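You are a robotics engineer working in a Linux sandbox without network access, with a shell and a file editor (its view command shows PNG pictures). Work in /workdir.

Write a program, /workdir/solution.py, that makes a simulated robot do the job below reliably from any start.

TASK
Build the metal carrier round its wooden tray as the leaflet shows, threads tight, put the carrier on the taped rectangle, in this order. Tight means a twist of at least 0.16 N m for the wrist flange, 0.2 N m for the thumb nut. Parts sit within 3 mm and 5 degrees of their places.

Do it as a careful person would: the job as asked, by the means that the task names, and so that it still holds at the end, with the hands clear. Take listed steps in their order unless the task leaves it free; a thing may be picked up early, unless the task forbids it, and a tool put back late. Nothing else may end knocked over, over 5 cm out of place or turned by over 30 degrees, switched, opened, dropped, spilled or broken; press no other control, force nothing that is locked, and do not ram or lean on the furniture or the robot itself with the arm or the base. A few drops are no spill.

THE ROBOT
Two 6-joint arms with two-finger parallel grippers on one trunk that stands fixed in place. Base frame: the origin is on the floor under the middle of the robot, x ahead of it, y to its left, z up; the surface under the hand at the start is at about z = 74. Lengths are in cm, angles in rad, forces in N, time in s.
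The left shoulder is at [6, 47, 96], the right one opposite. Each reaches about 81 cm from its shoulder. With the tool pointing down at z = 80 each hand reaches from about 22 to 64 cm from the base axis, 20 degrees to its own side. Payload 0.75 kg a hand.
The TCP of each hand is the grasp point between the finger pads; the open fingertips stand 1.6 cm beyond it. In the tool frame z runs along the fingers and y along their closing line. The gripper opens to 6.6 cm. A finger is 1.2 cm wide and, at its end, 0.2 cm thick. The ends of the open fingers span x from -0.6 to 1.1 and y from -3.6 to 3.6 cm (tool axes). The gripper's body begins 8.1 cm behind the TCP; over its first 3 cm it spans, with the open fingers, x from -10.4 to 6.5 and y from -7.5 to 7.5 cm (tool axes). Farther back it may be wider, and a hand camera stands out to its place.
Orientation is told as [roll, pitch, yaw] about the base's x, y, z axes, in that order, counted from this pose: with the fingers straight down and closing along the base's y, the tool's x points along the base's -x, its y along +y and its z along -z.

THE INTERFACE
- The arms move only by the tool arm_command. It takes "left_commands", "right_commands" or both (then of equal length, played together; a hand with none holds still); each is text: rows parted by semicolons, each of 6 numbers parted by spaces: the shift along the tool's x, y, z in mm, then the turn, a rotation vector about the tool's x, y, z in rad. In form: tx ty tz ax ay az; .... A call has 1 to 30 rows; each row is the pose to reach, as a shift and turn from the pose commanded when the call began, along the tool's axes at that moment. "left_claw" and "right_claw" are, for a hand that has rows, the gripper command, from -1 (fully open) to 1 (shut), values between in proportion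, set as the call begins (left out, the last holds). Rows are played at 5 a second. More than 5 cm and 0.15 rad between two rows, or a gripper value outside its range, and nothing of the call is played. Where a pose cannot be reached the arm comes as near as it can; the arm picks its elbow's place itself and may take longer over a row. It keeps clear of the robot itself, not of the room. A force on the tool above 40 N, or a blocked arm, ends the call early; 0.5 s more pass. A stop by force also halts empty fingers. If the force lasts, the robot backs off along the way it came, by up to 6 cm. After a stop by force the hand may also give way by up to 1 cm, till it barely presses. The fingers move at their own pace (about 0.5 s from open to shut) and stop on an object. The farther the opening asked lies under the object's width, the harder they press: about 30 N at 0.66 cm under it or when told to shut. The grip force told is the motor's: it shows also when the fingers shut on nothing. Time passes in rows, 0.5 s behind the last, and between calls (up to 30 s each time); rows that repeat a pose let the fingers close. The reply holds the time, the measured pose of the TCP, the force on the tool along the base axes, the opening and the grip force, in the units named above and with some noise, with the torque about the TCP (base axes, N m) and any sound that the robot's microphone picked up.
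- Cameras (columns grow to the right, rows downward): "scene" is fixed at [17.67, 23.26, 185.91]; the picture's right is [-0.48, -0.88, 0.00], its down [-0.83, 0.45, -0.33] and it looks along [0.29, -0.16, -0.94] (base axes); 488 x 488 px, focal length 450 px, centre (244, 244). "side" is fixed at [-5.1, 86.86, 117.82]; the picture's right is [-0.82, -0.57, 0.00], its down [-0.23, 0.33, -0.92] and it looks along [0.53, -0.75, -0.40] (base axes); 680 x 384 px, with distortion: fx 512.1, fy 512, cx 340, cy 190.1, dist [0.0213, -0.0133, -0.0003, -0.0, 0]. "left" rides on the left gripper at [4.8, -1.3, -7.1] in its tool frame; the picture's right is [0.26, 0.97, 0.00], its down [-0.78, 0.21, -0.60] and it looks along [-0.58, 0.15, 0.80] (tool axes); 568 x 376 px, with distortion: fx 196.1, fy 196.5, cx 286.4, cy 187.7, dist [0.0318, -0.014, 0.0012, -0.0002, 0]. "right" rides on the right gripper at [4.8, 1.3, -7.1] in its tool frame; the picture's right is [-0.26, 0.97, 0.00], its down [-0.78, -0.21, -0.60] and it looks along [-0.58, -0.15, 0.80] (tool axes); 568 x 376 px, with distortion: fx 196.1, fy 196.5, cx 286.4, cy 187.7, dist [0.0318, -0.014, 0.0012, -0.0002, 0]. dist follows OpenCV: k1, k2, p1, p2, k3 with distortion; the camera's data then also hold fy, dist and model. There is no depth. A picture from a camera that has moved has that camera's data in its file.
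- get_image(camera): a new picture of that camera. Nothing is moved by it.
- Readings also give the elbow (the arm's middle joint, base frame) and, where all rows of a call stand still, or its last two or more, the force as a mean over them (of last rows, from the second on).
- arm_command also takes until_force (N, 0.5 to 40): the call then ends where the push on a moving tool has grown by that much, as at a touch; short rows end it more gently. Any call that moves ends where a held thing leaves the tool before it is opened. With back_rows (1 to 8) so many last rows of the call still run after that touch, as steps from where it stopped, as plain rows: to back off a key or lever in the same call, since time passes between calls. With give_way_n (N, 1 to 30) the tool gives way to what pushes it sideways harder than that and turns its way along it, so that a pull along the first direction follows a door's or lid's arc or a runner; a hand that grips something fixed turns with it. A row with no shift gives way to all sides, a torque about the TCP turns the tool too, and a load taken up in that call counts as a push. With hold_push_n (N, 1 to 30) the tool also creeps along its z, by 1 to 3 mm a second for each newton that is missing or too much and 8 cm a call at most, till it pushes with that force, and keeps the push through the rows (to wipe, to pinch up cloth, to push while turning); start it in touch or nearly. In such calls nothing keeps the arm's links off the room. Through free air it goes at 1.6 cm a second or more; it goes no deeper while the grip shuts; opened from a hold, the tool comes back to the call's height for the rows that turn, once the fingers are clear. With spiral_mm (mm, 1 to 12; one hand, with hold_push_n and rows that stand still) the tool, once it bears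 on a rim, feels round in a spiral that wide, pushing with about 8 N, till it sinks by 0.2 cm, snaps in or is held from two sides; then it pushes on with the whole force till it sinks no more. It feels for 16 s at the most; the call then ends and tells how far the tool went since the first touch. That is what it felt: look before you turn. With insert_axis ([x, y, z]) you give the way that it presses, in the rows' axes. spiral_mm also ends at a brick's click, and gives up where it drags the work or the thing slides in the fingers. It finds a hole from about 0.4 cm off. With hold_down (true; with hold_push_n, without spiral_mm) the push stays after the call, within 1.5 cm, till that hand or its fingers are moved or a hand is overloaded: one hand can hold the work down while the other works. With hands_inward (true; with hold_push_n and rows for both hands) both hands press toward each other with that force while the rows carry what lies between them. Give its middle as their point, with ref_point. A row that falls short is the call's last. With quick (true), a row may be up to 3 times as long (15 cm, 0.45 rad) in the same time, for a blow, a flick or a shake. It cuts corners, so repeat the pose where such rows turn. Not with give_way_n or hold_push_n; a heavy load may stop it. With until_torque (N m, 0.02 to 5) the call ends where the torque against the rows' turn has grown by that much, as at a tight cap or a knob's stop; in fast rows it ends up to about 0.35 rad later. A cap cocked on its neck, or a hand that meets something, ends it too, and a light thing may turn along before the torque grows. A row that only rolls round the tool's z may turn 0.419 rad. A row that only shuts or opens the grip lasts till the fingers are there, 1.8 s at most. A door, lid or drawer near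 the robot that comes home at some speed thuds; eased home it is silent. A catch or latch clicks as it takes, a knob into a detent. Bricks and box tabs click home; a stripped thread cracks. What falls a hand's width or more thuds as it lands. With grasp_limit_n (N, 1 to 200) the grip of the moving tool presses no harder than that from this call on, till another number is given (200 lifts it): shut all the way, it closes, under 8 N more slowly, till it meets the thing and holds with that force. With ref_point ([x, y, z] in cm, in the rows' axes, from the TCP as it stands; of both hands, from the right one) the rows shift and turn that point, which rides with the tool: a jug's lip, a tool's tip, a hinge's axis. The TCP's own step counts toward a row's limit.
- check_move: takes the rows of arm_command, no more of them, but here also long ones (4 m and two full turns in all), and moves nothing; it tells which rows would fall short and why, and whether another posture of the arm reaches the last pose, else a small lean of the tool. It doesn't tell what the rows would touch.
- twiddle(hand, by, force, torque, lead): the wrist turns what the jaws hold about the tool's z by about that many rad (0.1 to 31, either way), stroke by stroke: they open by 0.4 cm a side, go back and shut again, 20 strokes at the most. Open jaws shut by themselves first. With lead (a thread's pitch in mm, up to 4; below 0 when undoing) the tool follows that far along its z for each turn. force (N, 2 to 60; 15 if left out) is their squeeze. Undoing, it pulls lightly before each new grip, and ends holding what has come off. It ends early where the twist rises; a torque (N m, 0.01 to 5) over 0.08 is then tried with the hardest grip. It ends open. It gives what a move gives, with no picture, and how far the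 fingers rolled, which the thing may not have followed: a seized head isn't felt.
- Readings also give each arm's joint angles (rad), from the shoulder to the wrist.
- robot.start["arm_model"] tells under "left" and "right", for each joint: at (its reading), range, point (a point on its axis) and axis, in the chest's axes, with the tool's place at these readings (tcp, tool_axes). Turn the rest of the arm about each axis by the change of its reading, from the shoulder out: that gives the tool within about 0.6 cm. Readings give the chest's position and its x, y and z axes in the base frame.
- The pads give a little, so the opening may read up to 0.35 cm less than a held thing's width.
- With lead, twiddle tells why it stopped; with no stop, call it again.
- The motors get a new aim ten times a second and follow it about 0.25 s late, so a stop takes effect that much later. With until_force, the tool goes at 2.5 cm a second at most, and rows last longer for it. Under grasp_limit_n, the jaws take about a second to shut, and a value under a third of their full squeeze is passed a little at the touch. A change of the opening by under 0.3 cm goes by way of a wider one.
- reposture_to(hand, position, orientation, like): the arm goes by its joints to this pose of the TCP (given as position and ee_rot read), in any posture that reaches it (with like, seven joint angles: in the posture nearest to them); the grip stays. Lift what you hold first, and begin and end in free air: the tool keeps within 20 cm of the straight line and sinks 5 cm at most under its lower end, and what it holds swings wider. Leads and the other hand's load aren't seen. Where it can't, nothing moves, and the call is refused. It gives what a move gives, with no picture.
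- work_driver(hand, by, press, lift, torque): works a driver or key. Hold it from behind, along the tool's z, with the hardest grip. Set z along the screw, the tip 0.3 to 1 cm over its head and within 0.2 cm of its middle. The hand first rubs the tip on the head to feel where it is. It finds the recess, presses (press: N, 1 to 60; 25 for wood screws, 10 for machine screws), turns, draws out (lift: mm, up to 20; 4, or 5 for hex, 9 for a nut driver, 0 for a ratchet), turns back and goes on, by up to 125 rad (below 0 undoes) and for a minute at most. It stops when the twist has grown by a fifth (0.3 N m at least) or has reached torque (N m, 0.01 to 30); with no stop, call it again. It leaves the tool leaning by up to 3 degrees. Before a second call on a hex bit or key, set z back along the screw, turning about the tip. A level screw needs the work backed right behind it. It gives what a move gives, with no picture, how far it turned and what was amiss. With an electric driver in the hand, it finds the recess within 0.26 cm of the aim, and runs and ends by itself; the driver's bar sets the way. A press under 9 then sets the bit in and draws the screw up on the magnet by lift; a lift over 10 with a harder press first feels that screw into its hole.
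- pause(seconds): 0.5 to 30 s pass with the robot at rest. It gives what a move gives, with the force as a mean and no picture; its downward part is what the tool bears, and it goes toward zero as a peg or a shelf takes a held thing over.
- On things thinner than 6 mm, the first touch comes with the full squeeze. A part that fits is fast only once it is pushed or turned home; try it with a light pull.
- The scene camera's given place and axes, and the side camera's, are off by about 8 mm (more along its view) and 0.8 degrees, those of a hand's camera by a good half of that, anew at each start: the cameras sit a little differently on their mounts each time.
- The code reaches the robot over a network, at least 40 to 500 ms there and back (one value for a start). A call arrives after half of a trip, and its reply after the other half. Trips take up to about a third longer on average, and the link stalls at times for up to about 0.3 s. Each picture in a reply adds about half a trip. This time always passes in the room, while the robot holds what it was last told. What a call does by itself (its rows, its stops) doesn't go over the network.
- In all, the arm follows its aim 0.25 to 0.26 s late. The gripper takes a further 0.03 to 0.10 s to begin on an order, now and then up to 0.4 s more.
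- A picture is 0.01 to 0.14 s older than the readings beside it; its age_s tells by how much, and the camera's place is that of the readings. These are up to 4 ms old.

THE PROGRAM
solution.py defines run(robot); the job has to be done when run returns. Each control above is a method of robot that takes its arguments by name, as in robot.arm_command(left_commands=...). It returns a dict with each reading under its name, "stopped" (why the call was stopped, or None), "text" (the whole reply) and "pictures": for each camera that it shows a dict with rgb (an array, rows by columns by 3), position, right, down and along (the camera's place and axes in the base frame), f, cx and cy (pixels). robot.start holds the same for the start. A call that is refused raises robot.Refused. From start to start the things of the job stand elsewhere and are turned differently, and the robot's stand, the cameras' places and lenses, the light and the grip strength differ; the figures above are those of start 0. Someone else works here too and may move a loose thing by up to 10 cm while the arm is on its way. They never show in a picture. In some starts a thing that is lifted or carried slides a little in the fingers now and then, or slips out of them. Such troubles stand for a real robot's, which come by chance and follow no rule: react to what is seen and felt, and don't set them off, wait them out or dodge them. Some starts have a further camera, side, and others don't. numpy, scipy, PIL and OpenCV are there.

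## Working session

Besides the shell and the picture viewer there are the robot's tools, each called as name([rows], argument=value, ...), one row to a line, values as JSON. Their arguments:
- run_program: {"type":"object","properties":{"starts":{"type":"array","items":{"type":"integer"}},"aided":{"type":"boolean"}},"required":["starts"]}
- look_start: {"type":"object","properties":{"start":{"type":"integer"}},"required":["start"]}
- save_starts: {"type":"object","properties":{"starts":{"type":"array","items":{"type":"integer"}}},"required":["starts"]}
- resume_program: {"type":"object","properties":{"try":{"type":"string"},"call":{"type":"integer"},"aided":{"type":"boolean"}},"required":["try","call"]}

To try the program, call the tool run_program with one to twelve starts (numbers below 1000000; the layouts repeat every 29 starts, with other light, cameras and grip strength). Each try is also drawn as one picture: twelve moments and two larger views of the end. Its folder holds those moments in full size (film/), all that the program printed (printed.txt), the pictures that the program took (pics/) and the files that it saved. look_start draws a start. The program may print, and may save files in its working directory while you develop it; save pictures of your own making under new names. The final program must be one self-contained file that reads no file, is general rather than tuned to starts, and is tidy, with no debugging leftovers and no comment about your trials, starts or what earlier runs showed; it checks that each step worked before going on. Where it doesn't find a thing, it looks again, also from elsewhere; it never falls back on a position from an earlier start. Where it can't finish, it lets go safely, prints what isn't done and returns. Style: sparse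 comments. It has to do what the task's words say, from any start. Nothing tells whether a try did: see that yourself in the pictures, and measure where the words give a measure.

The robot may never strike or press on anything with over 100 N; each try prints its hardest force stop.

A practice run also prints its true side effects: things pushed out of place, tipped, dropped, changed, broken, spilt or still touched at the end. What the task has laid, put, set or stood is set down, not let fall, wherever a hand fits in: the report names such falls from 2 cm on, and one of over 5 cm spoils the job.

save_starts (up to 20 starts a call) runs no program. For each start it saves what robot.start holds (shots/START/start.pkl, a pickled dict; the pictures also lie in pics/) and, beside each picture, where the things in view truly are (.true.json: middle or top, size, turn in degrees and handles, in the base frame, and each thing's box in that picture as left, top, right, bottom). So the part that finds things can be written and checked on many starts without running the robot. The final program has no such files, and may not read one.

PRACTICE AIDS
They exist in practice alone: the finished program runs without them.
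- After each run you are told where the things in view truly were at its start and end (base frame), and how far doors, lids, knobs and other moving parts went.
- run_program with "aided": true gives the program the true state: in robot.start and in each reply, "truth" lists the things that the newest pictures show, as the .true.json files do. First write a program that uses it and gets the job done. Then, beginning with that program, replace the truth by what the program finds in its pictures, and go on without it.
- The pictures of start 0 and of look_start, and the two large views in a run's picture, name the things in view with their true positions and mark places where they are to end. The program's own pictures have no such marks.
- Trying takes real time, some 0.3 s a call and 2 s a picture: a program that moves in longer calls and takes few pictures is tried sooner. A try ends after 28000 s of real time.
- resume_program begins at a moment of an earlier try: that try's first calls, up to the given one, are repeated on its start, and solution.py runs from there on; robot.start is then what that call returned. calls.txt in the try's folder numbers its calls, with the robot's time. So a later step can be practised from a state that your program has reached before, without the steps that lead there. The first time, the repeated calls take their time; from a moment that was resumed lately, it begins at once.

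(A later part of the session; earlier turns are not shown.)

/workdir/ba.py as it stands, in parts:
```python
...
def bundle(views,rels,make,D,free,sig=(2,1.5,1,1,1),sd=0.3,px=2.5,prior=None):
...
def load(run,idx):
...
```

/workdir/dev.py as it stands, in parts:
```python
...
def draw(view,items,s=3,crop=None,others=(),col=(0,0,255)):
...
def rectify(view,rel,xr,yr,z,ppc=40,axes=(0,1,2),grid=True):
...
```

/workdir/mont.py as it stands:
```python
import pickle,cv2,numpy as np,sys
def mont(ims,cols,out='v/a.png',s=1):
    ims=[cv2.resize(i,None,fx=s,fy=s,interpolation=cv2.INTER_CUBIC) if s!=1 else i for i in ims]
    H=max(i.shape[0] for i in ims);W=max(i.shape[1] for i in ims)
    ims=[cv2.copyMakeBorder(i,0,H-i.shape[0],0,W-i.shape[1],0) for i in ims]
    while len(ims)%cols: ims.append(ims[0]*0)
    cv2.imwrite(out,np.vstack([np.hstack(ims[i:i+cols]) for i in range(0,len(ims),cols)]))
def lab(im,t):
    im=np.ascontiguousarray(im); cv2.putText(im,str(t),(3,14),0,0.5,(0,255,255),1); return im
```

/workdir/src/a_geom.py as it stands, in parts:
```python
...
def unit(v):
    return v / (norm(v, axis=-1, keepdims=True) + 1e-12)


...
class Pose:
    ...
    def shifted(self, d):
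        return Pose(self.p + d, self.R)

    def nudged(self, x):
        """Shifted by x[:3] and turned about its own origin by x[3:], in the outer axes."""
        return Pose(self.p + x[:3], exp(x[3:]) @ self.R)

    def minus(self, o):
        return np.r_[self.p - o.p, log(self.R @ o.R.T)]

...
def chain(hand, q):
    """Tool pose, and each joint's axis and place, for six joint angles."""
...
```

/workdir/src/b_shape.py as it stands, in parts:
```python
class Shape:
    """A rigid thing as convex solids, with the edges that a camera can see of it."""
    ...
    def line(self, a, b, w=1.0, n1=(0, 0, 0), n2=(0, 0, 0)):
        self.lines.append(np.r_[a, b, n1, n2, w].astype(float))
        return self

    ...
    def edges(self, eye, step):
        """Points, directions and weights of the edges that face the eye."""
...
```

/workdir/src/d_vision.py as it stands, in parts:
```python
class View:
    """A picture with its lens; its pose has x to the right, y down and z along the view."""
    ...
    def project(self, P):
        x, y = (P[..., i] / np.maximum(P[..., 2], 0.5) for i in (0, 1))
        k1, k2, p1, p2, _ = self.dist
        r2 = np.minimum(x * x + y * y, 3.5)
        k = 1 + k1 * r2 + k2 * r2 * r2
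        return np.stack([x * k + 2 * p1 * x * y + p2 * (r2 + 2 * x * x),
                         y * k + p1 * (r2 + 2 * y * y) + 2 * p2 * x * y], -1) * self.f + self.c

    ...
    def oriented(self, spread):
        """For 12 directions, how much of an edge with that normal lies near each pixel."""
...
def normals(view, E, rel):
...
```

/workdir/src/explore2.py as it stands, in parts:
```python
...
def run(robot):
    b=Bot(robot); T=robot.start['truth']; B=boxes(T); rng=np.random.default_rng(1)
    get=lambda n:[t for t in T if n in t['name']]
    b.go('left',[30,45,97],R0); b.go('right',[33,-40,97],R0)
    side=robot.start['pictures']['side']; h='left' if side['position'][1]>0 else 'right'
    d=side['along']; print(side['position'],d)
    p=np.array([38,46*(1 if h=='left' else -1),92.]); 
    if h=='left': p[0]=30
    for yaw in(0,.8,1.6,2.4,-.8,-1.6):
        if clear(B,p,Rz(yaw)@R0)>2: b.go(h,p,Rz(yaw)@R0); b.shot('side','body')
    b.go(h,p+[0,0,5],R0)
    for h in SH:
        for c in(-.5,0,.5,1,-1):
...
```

View /workdir/v/a.png

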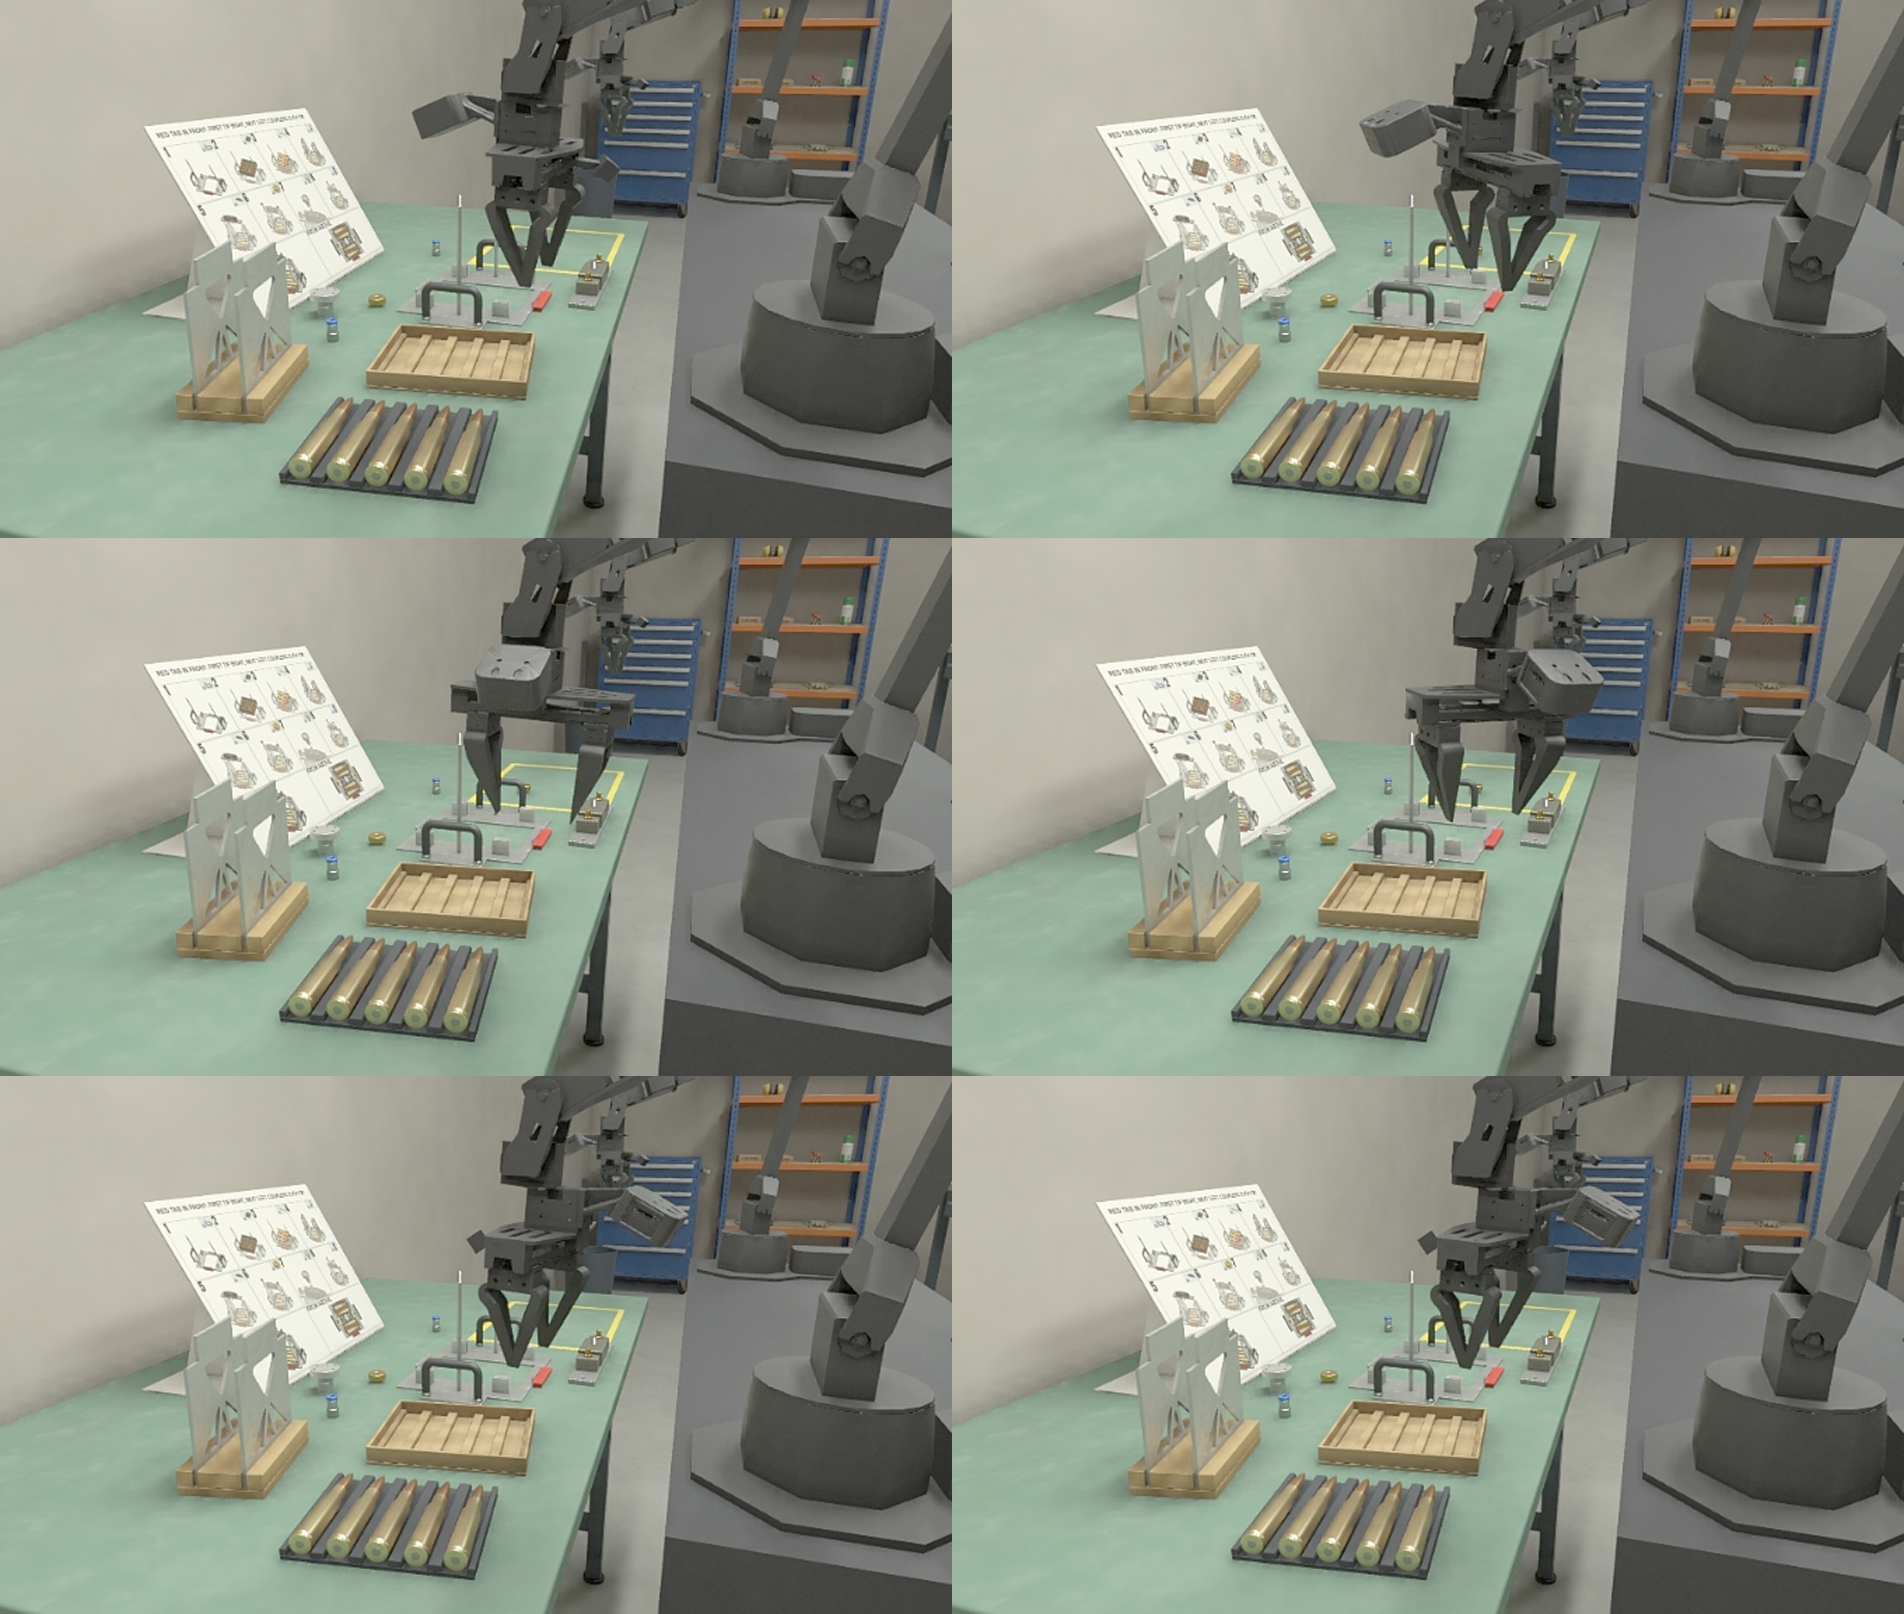

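```bash
cd /workdir
python3 - <<'E'
from dev import *
from scipy.spatial.transform import Rotation as Rot
P=pickle.load(open(f'runs/005_start4/data.pkl','rb'))['pics']
g=lambda a:(255*np.clip(a/150.,0,1)**.6).astype(np.uint8)
ims=[]
for i in (15,12,13,14):
    im=cv2.resize(g(P[i]['rgb'][120:,:,::-1]),None,fx=1.7,fy=1.7,interpolation=cv2.INTER_CUBIC)
    for x in range(0,568,50): cv2.putText(im,str(x),(int(x*1.7),10),0,.35,(0,0,255),1)
    for y in range(150,376,50):
        cv2.putText(im,str(y),(0,int((y-120)*1.7)),0,.35,(0,0,255),1)
        for x in range(0,568,50): cv2.drawMarker(im,(int((x+.5)*1.7),int((y-120+.5)*1.7)),(0,0,255),0,5)
    ims.append(im)
mont(ims,2,'v/a.png')
# side views in tool frame
ims=[]
for i in range(6):
    p=P[i]; rd=p['read']; T=Pose(rd['left_position'],Rot.from_euler('xyz',rd['left_ee_rot']).as_matrix()@DOWN); v=View(p); v.rgb=g(v.rgb)
    rel=v.told.inv@T; print(i,unit(rel.inv.p))
    if i in(0,5): ims.append(rectify(v,rel,(-13,9),(-24,4),0,26,(0,2,1))[::-1].copy()[::-1])
    if i==2: ims.append(rectify(v,rel,(-11,11),(-24,4),0,26,(1,2,0)))
mont(ims,3,'v/b.png')
for p in P[32:44]:
    rd=p['read']; T=Pose(rd['right_position'],Rot.from_euler('xyz',rd['right_ee_rot']).as_matrix()@DOWN)
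    print((chain('right',np.delete(rd['right_joint angles'],2))[0].inv@T).p,(T.inv@View(p).told).p,(chain('right',np.delete(rd['right_joint angles'],2))[0].inv@View(p).told).p,rd['right_joint angles'])
E
```

```text
0 [ 0.204  0.938 -0.282]
1 [-0.526  0.8   -0.289]
2 [-0.941  0.175 -0.289]
3 [-0.783 -0.55  -0.29 ]
4 [-0.299 -0.908 -0.295]
5 [-0.281 -0.91  -0.305]
[-0.012  0.04  -0.042] [ 4.838  1.239 -7.101] [ 4.836  1.275 -7.136] [0.909, 0.487, 0.0, 1.178, -0.002, 1.464, -0.003]
[-0.022 -0.022 -0.052] [ 4.849  1.249 -7.111] [ 4.836  1.233 -7.156] [0.911, 0.489, 0.0, 1.175, 0.007, 1.477, 0.005]
[ 0.029 -0.006 -0.028] [ 4.836  1.24  -7.075] [ 4.87   1.245 -7.097] [0.92, 0.489, 0.0, 1.187, 0.021, 1.494, 0.019]
[0.013 0.02  0.015] [ 4.857  1.265 -7.144] [ 4.867  1.284 -7.132] [0.925, 0.487, 0.0, 1.201, 0.04, 1.506, 0.033]
[-0.023  0.015 -0.037] [ 4.794  1.213 -7.094] [ 4.784  1.229 -7.122] [0.922, 0.485, 0.0, 1.196, 0.028, 1.504, 0.023]
[-0.015 -0.042 -0.032] [ 4.837  1.24  -7.118] [ 4.833  1.2   -7.143] [0.915, 0.485, 0.0, 1.18, 0.016, 1.487, 0.01]
[ 0.004 -0.     0.   ] [ 4.83   1.222 -7.104] [ 4.827  1.241 -7.105] [0.906, 0.492, 0.0, 1.169, -0.003, 1.47, 0.002]
[-0.01  -0.036  0.021] [ 4.8    1.202 -7.097] [ 4.793  1.184 -7.072] [0.895, 0.508, 0.0, 1.154, -0.01, 1.459, -0.016]
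[ 0.003 -0.007  0.025] [ 4.776  1.213 -7.081] [ 4.771  1.223 -7.058] [0.887, 0.525, 0.0, 1.133, -0.028, 1.449, -0.037]
[-0.003 -0.041  0.033] [ 4.804  1.23  -7.076] [ 4.801  1.208 -7.04 ] [0.885, 0.531, 0.0, 1.127, -0.03, 1.44, -0.037]
[-0.046  0.04  -0.021] [ 4.843  1.251 -7.099] [ 4.816  1.293 -7.107] [0.892, 0.531, 0.0, 1.14, -0.016, 1.457, -0.023]
[-0.002 -0.039  0.002] [ 4.853  1.244 -7.083] [ 4.854  1.203 -7.079] [0.904, 0.529, 0.0, 1.155, -0.003, 1.477, -0.003]
```

View /workdir/v/a.png

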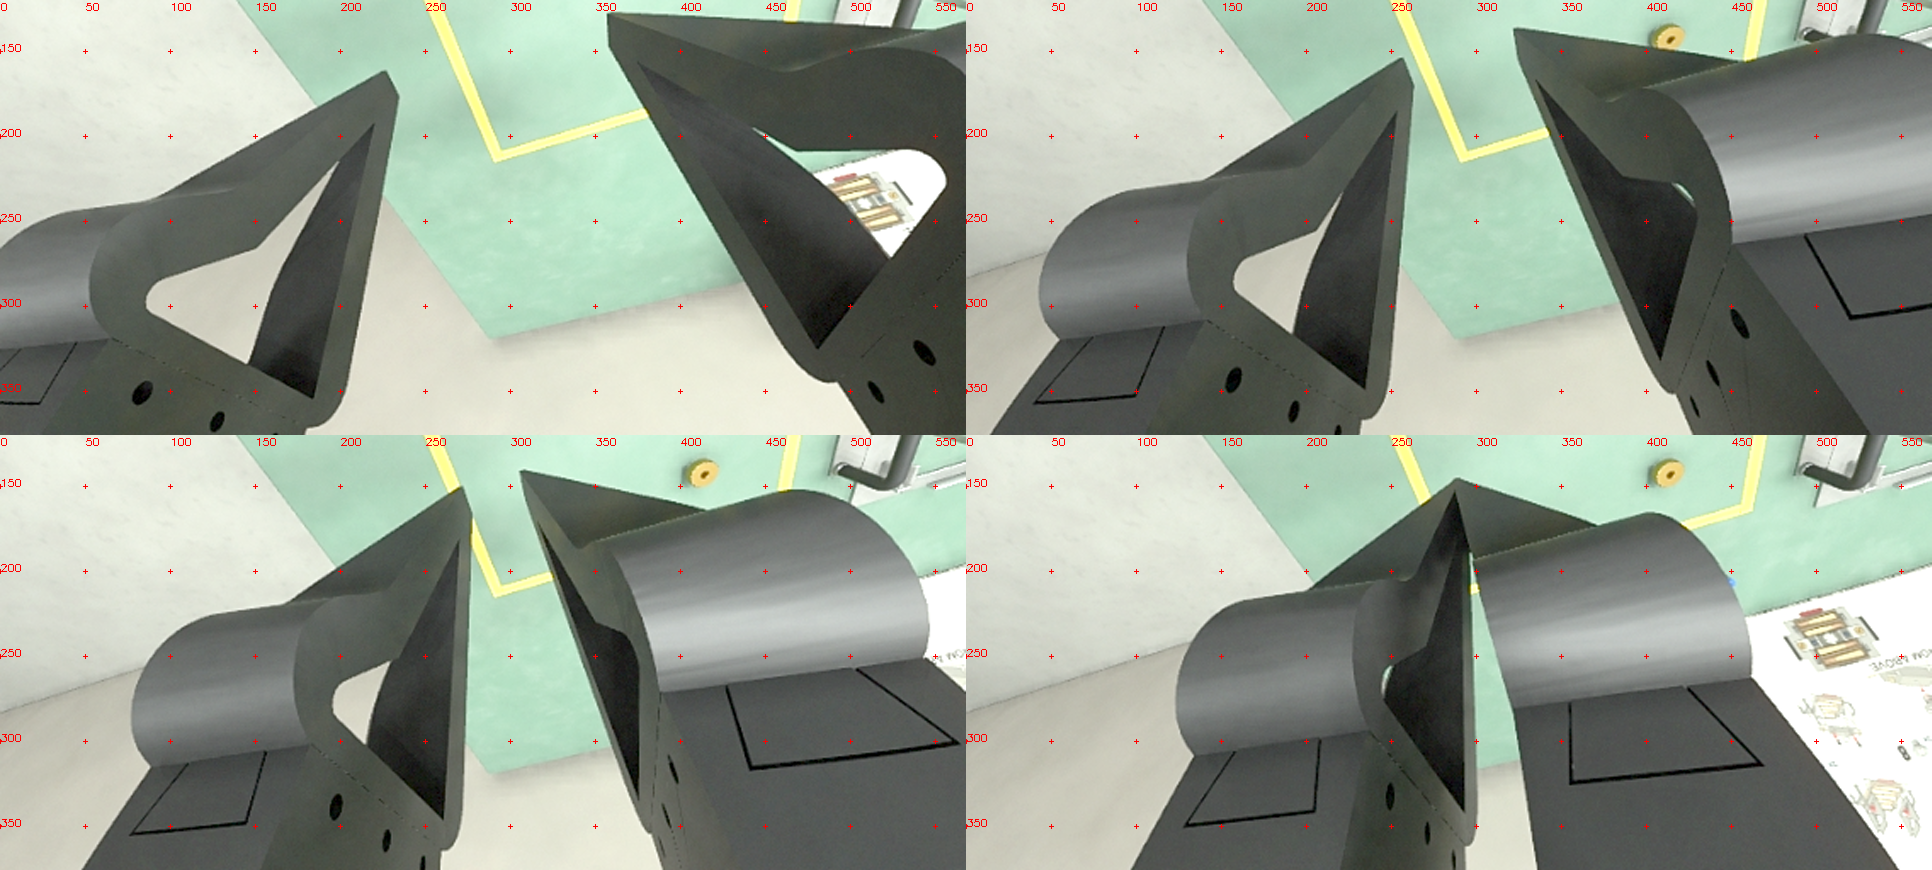

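View /workdir/v/b.png

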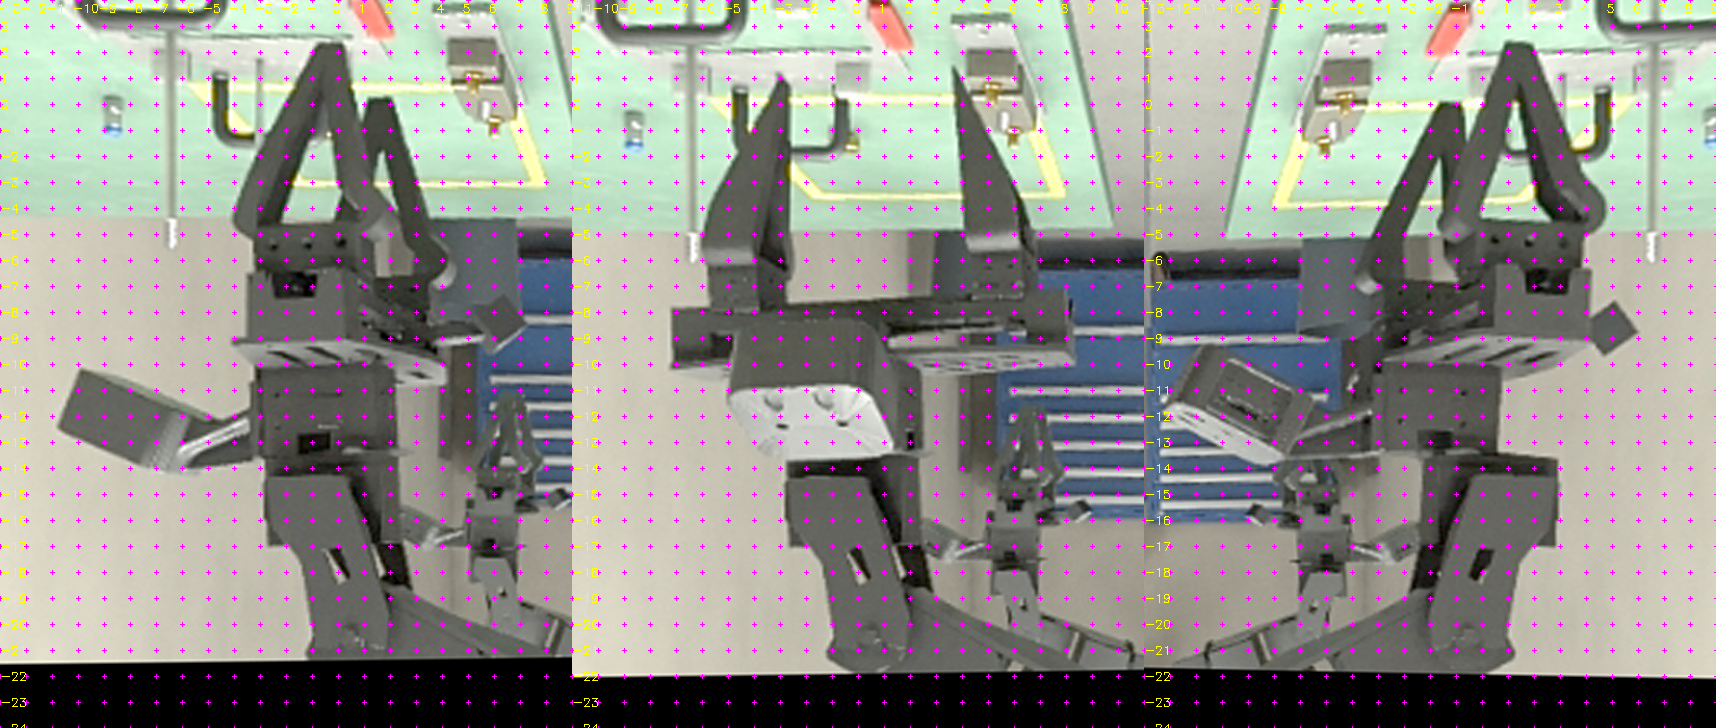

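```bash
cd /workdir; python3 - <<'E'
from dev import *
P=pickle.load(open(f'runs/005_start4/data.pkl','rb'))['pics']
v=View(P[15]); M=Pose((4.82,1.25,-7.1),exp([-0.45,-0.585,1.76])).nudged(np.r_[-.006,-.366,-.436,np.radians([-.35,.31,.07])])
def tri(a,b):
    out=[]
    from scipy.optimize import least_squares
    r=least_squares(lambda x:np.r_[v.project(M.inv(x*[1,-1,1]))-a,v.project(M.inv(x))-b],[0,3.3,0.]); print(r.x,r.fun)
tri((226,161),(357,128));tri((234,176),(358,147));tri((219,192),(375,157));tri((184,354),(481,324));tri((151,266),(469,208));tri((200,348),(465,328));tri((85,297),(556,226));tri((137,232),(462,162))
v=View(P[13])
tri((271,150),(306,141));tri((277,167),(309,158));tri((270,181),(318,171));tri((260,346),(375,336));tri((228,252),(358,233));tri((173,270),(385,250));tri((78,280),(546,230));tri((90,315),(545,251));tri((181,301),(388,271))
E
```

```text
[0.949 3.214 1.192] [-0.003 -0.012  0.003  0.011]
[-0.036  3.234  1.266] [ 0.05   0.21  -0.045 -0.19 ]
[ 0.356  3.372 -0.561] [ 0.042  0.184 -0.037 -0.162]
[-1.668  3.989 -5.654] [-0.048 -0.463  0.041  0.377]
[ 1.016  3.921 -4.408] [-0.189 -1.026  0.138  0.805]
[-2.43   3.964 -5.416] [ 0.339  3.201 -0.271 -2.662]
[ 1.877  3.975 -5.65 ] [ 0.301  1.94  -0.243 -1.368]
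[ 2.043  3.748 -4.115] [-0.241 -1.135  0.182  0.883]
[0.909 0.872 1.268] [-0.023 -0.093  0.023  0.091]
[0.004 0.839 1.169] [-0.16  -0.678  0.157  0.66 ]
[ 0.042  1.107 -0.134] [ 0.093  0.413 -0.09  -0.397]
[-1.441  1.504 -5.74 ] [ 0.053  0.516 -0.043 -0.475]
[ 1.1    1.569 -4.575] [ 0.341  1.888 -0.289 -1.712]
[ 2.34   1.607 -5.833] [ 1.336  7.776 -1.023 -6.633]
[ 2.28   3.51  -5.814] [  2.35   14.748  -1.812 -10.386]
[ 1.886  3.525 -5.993] [ 0.057  0.418 -0.049 -0.298]
[ 2.028  1.58  -6.048] [-0.019 -0.127  0.014  0.109]
```

```bash
cd /workdir; cat >> pm.py <<'E'
FD=dict(zt=1.5,xa=.93,xb=0.,y0=-.05,sl=.107,xc=-2.2,xh=.3,zh=-.2,xg=-1.55,xk=1.05,zk=-4.3,ox=2.,oy=2.,y1=.05,xn=2.)
def fingers(D,w=6.6):
    d=NS(**D); S=Shape()
    for s in(-1,1):
        f=lambda x,z,o=0:(x,s*(w/2+d.y0+d.sl*(1.5-z)+o),z)
        S.line(f(d.xa,d.zt),f(d.xb,d.zt),2); S.line(f(d.xb,d.zt),f(d.xc,-4.5))
        S.line(f(d.xh,d.zh),f(d.xg,-5),.6); S.line(f(d.xh,d.zh),f(d.xk,d.zk),.6)
        a=vec(*f(d.xa,d.zt,d.y1)); b=vec(*f(d.ox,-4,d.oy)); S.line(a,a+.7*(b-a))
    return S
E
cat > fcal.py <<'E'
from pm import *
from scipy.spatial.transform import Rotation as Rot
V=[];rels=[];noms=[]
ms={h:[] for h in HANDS}
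for s in range(40):
    st=pickle.load(open(f'shots/{s}/start.pkl','rb'))
    for h in HANDS:
        v=View(st['pictures'][h]); T=Pose(st[h+'_position'],Rot.from_euler('xyz',st[h+'_ee_rot']).as_matrix()@DOWN); m=T.inv@v.told
        ms[h].append(np.r_[m.p,log(m.R)]); V.append(v); v.h=h
for h in HANDS: print(h,np.round(np.mean(ms[h],0),4).tolist(),np.std(ms[h],0))
sh=fingers(FD)
from scipy.optimize import least_squares
def fit(v,sh,nom):
    M=v.oriented(4); best=(-1,)
    E=sh.edges(nom.p,.25)
    g=np.arange(-.9,.91,.15); d=np.array(list(itertools.product(g,g,g)))
    P,uv,n,w=normals(v,E,nom.inv); k=np.round(np.arctan2(n[:,1],n[:,0])*12/np.pi).astype(int)%12
    q=np.clip(np.round(v.project((E[None,:,:3]-d[:,None]-nom.p)@nom.R)).astype(int),0,(v.size-1).astype(int))
    S=M[k[None],q[...,1],q[...,0]]@w/w.sum()-.02*(d**2).sum(1); v.maps={}
    return nom.shifted(d[S.argmax()]).inv
for v in V:
    m=np.mean(ms[v.h],0); nom=Pose(m[:3],exp(m[3:])); noms.append(nom); rels.append(fit(v,sh,nom))
D=FD
for it in range(3):
    D,rels=bundle(V,rels,fingers,D,[k for k in FD if k not in('xn',)],sig=(3,2,1.5,1,1) if it==0 else (1.5,1,1),px=4,prior=(.5,.006))
    e=np.array([r.inv.minus(n) for r,n in zip(rels,noms)]); print(e.mean(0),e.std(0)); print(np.median(e[::2],0),np.median(e[1::2],0))
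    rels=[Pose(r.inv.p-e.mean(0)[:3]*[1,0,1],n.R).inv for r,n in zip(rels,noms)]
    for k in('xa','xb','xc','xh','xg','xk','ox'): D[k]-=e.mean(0)[0]
    for k in('zt','zh','zk'): D[k]-=e.mean(0)[2]
print(e[[9,57,8,56]])
sh=fingers(D); g=lambda a:(255*np.clip(a/150.,0,1)**.6).astype(np.uint8)
for v in V: v.rgb=g(v.rgb)
mont([draw(V[i],[(sh,rels[i])],2,(60,100,540,376)) for i in(0,9,22,33)],2)
E
time python3 fcal.py | grep -v '^ *\[*\[0\.[0-9]* \|^  0'
```

```text
left [4.802, -1.2921, -7.0005, -0.5436, -0.4187, 1.2645] [0.091 0.085 0.053 0.001 0.001 0.001]
right [4.7959, 1.2693, -7.0904, -0.4482, -0.5824, 1.7595] [0.049 0.049 0.014 0.001 0.001 0.001]
zt=1.459(137) xa=0.892(70) xb=-0.032(80) y0=-0.068(66) sl=0.107(0) xc=-2.266(123) xh=0.307(76) zh=-0.257(113) xg=-1.464(109) xk=1.085(84) zk=-4.259(294) ox=1.977(58) oy=2.132(69) y1=0.287(40)
[-0.001 -0.027 -0.038 -0.     0.     0.   ] [0.394 0.287 0.441 0.004 0.003 0.004]
[ 0.023  0.043 -0.108 -0.002 -0.001  0.   ] [ 0.014  0.006 -0.022  0.002  0.001  0.   ]
zt=1.499(137) xa=0.891(70) xb=-0.031(80) y0=-0.063(66) sl=0.107(0) xc=-2.282(123) xh=0.308(76) zh=-0.216(113) xg=-1.480(108) xk=1.079(84) zk=-4.190(294) ox=1.986(58) oy=2.145(68) y1=0.294(39)
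[ 0.001 -0.027  0.001 -0.     0.     0.   ] [0.395 0.287 0.441 0.004 0.003 0.004]
[ 0.024  0.047 -0.067 -0.002 -0.001  0.   ] [0.016 0.005 0.017 0.002 0.001 0.   ]
zt=1.507(137) xa=0.887(70) xb=-0.035(80) y0=-0.059(66) sl=0.107(0) xc=-2.292(123) xh=0.304(76) zh=-0.209(113) xg=-1.489(109) xk=1.069(84) zk=-4.161(294) ox=1.982(58) oy=2.152(69) y1=0.296(39)
[ 0.001 -0.027  0.001 -0.     0.     0.   ] [0.395 0.287 0.441 0.004 0.003 0.004]
[ 0.024  0.044 -0.069 -0.002 -0.001  0.   ] [0.016 0.007 0.017 0.002 0.001 0.   ]
[[ 0.045 -0.337 -0.288 -0.003  0.003  0.006]
 [ 0.018  0.211  0.428 -0.     0.003 -0.006]
 [ 0.043  0.438 -0.036  0.    -0.005 -0.002]
 [ 0.053 -0.721 -0.036 -0.001  0.005  0.008]]
real	0m27.774s
user	0m35.497s
sys	0m1.275s
```

View /workdir/v/a.png

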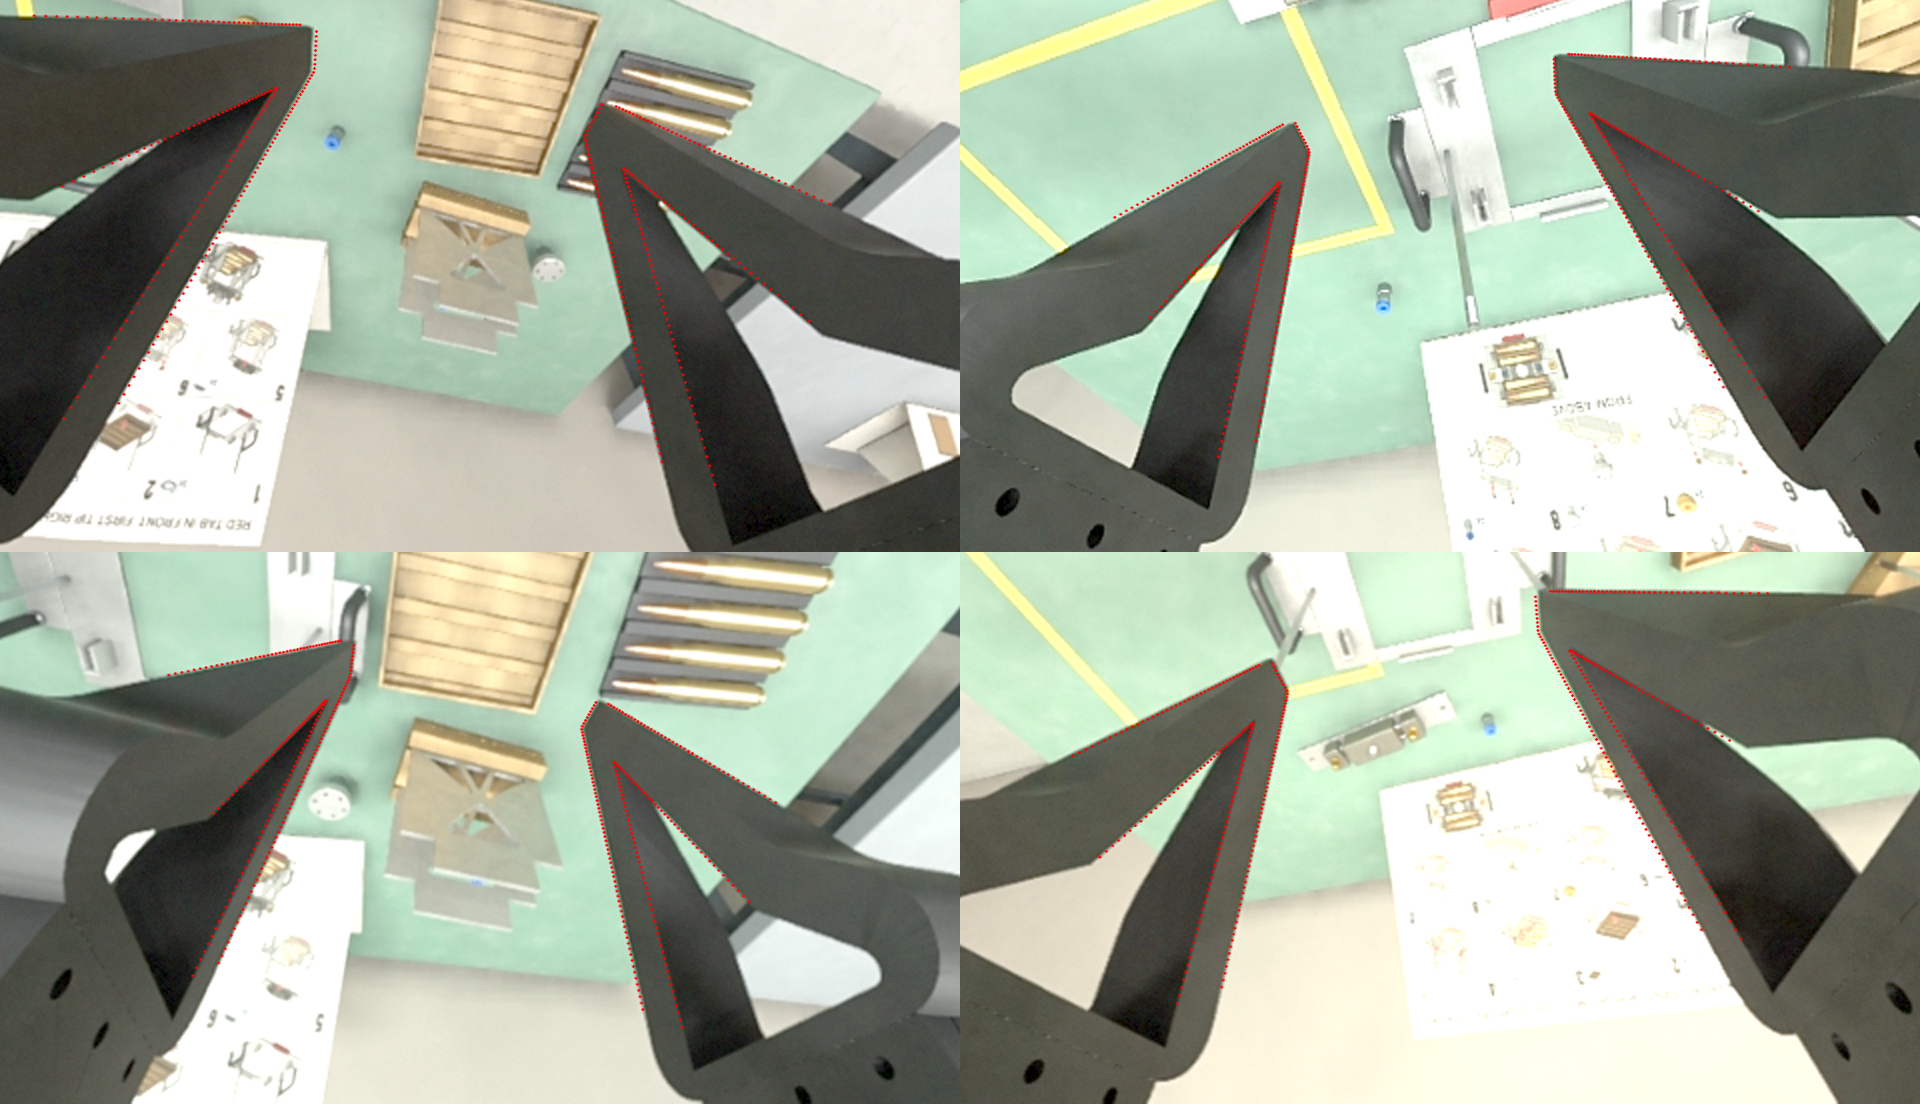

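```bash
cd /workdir && ls -la . src runs
```

```text
.:
total 76
drwxr-xr-x  8 agent agent 4096 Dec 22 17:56 .
drwxr-xr-x 22 root  root  4096 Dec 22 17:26 ..
-rw-r--r--  1 agent agent 3313 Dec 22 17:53 ba.py
-rw-r--r--  1 agent agent 1100 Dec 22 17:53 cal1.py
-rw-r--r--  1 agent agent 1925 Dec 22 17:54 cal2.py
-rw-r--r--  1 agent agent 2024 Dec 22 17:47 dev.py
-rw-r--r--  1 agent agent 1812 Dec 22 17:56 fcal.py
-rw-r--r--  1 agent agent  558 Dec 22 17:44 mont.py
drwxr-xr-x  2 agent agent 4096 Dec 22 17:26 pics
-rw-r--r--  1 agent agent 3220 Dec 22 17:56 pm.py
drwxr-xr-x  6 agent agent 4096 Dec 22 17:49 runs
drwxr-xr-x 42 agent agent 4096 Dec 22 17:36 shots
-rw-r--r--  1 agent agent 7287 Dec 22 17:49 solution.py
drwxr-xr-x  2 agent agent 4096 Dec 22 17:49 src
drwxr-xr-x  3 agent agent 4096 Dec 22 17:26 start0
-rw-r--r--  1 agent agent 1017 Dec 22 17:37 tr.py
drwxr-xr-x  2 agent agent 4096 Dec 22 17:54 v

runs:
total 24
drwxr-xr-x 6 agent agent 4096 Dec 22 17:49 .
drwxr-xr-x 8 agent agent 4096 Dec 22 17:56 ..
drwxr-xr-x 4 agent agent 4096 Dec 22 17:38 003_start0
drwxr-xr-x 4 agent agent 4096 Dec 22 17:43 004_start6
drwxr-xr-x 4 agent agent 4096 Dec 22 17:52 005_start28
drwxr-xr-x 4 agent agent 4096 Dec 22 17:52 005_start4

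src:
total 52
drwxr-xr-x 2 agent agent 4096 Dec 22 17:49 .
drwxr-xr-x 8 agent agent 4096 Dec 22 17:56 ..
-rw-r--r-- 1 agent agent 3470 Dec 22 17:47 a_geom.py
-rw-r--r-- 1 agent agent 4483 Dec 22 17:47 b_shape.py
-rw-r--r-- 1 agent agent 2840 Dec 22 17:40 base0.py
-rw-r--r-- 1 agent agent 5049 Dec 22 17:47 d_vision.py
-rw-r--r-- 1 agent agent 2102 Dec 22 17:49 ex_lib.py
-rw-r--r-- 1 agent agent 4244 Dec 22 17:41 explore1.py
-rw-r--r-- 1 agent agent 2345 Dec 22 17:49 explore2.py
-rw-r--r-- 1 agent agent  614 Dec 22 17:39 kin0.py
```

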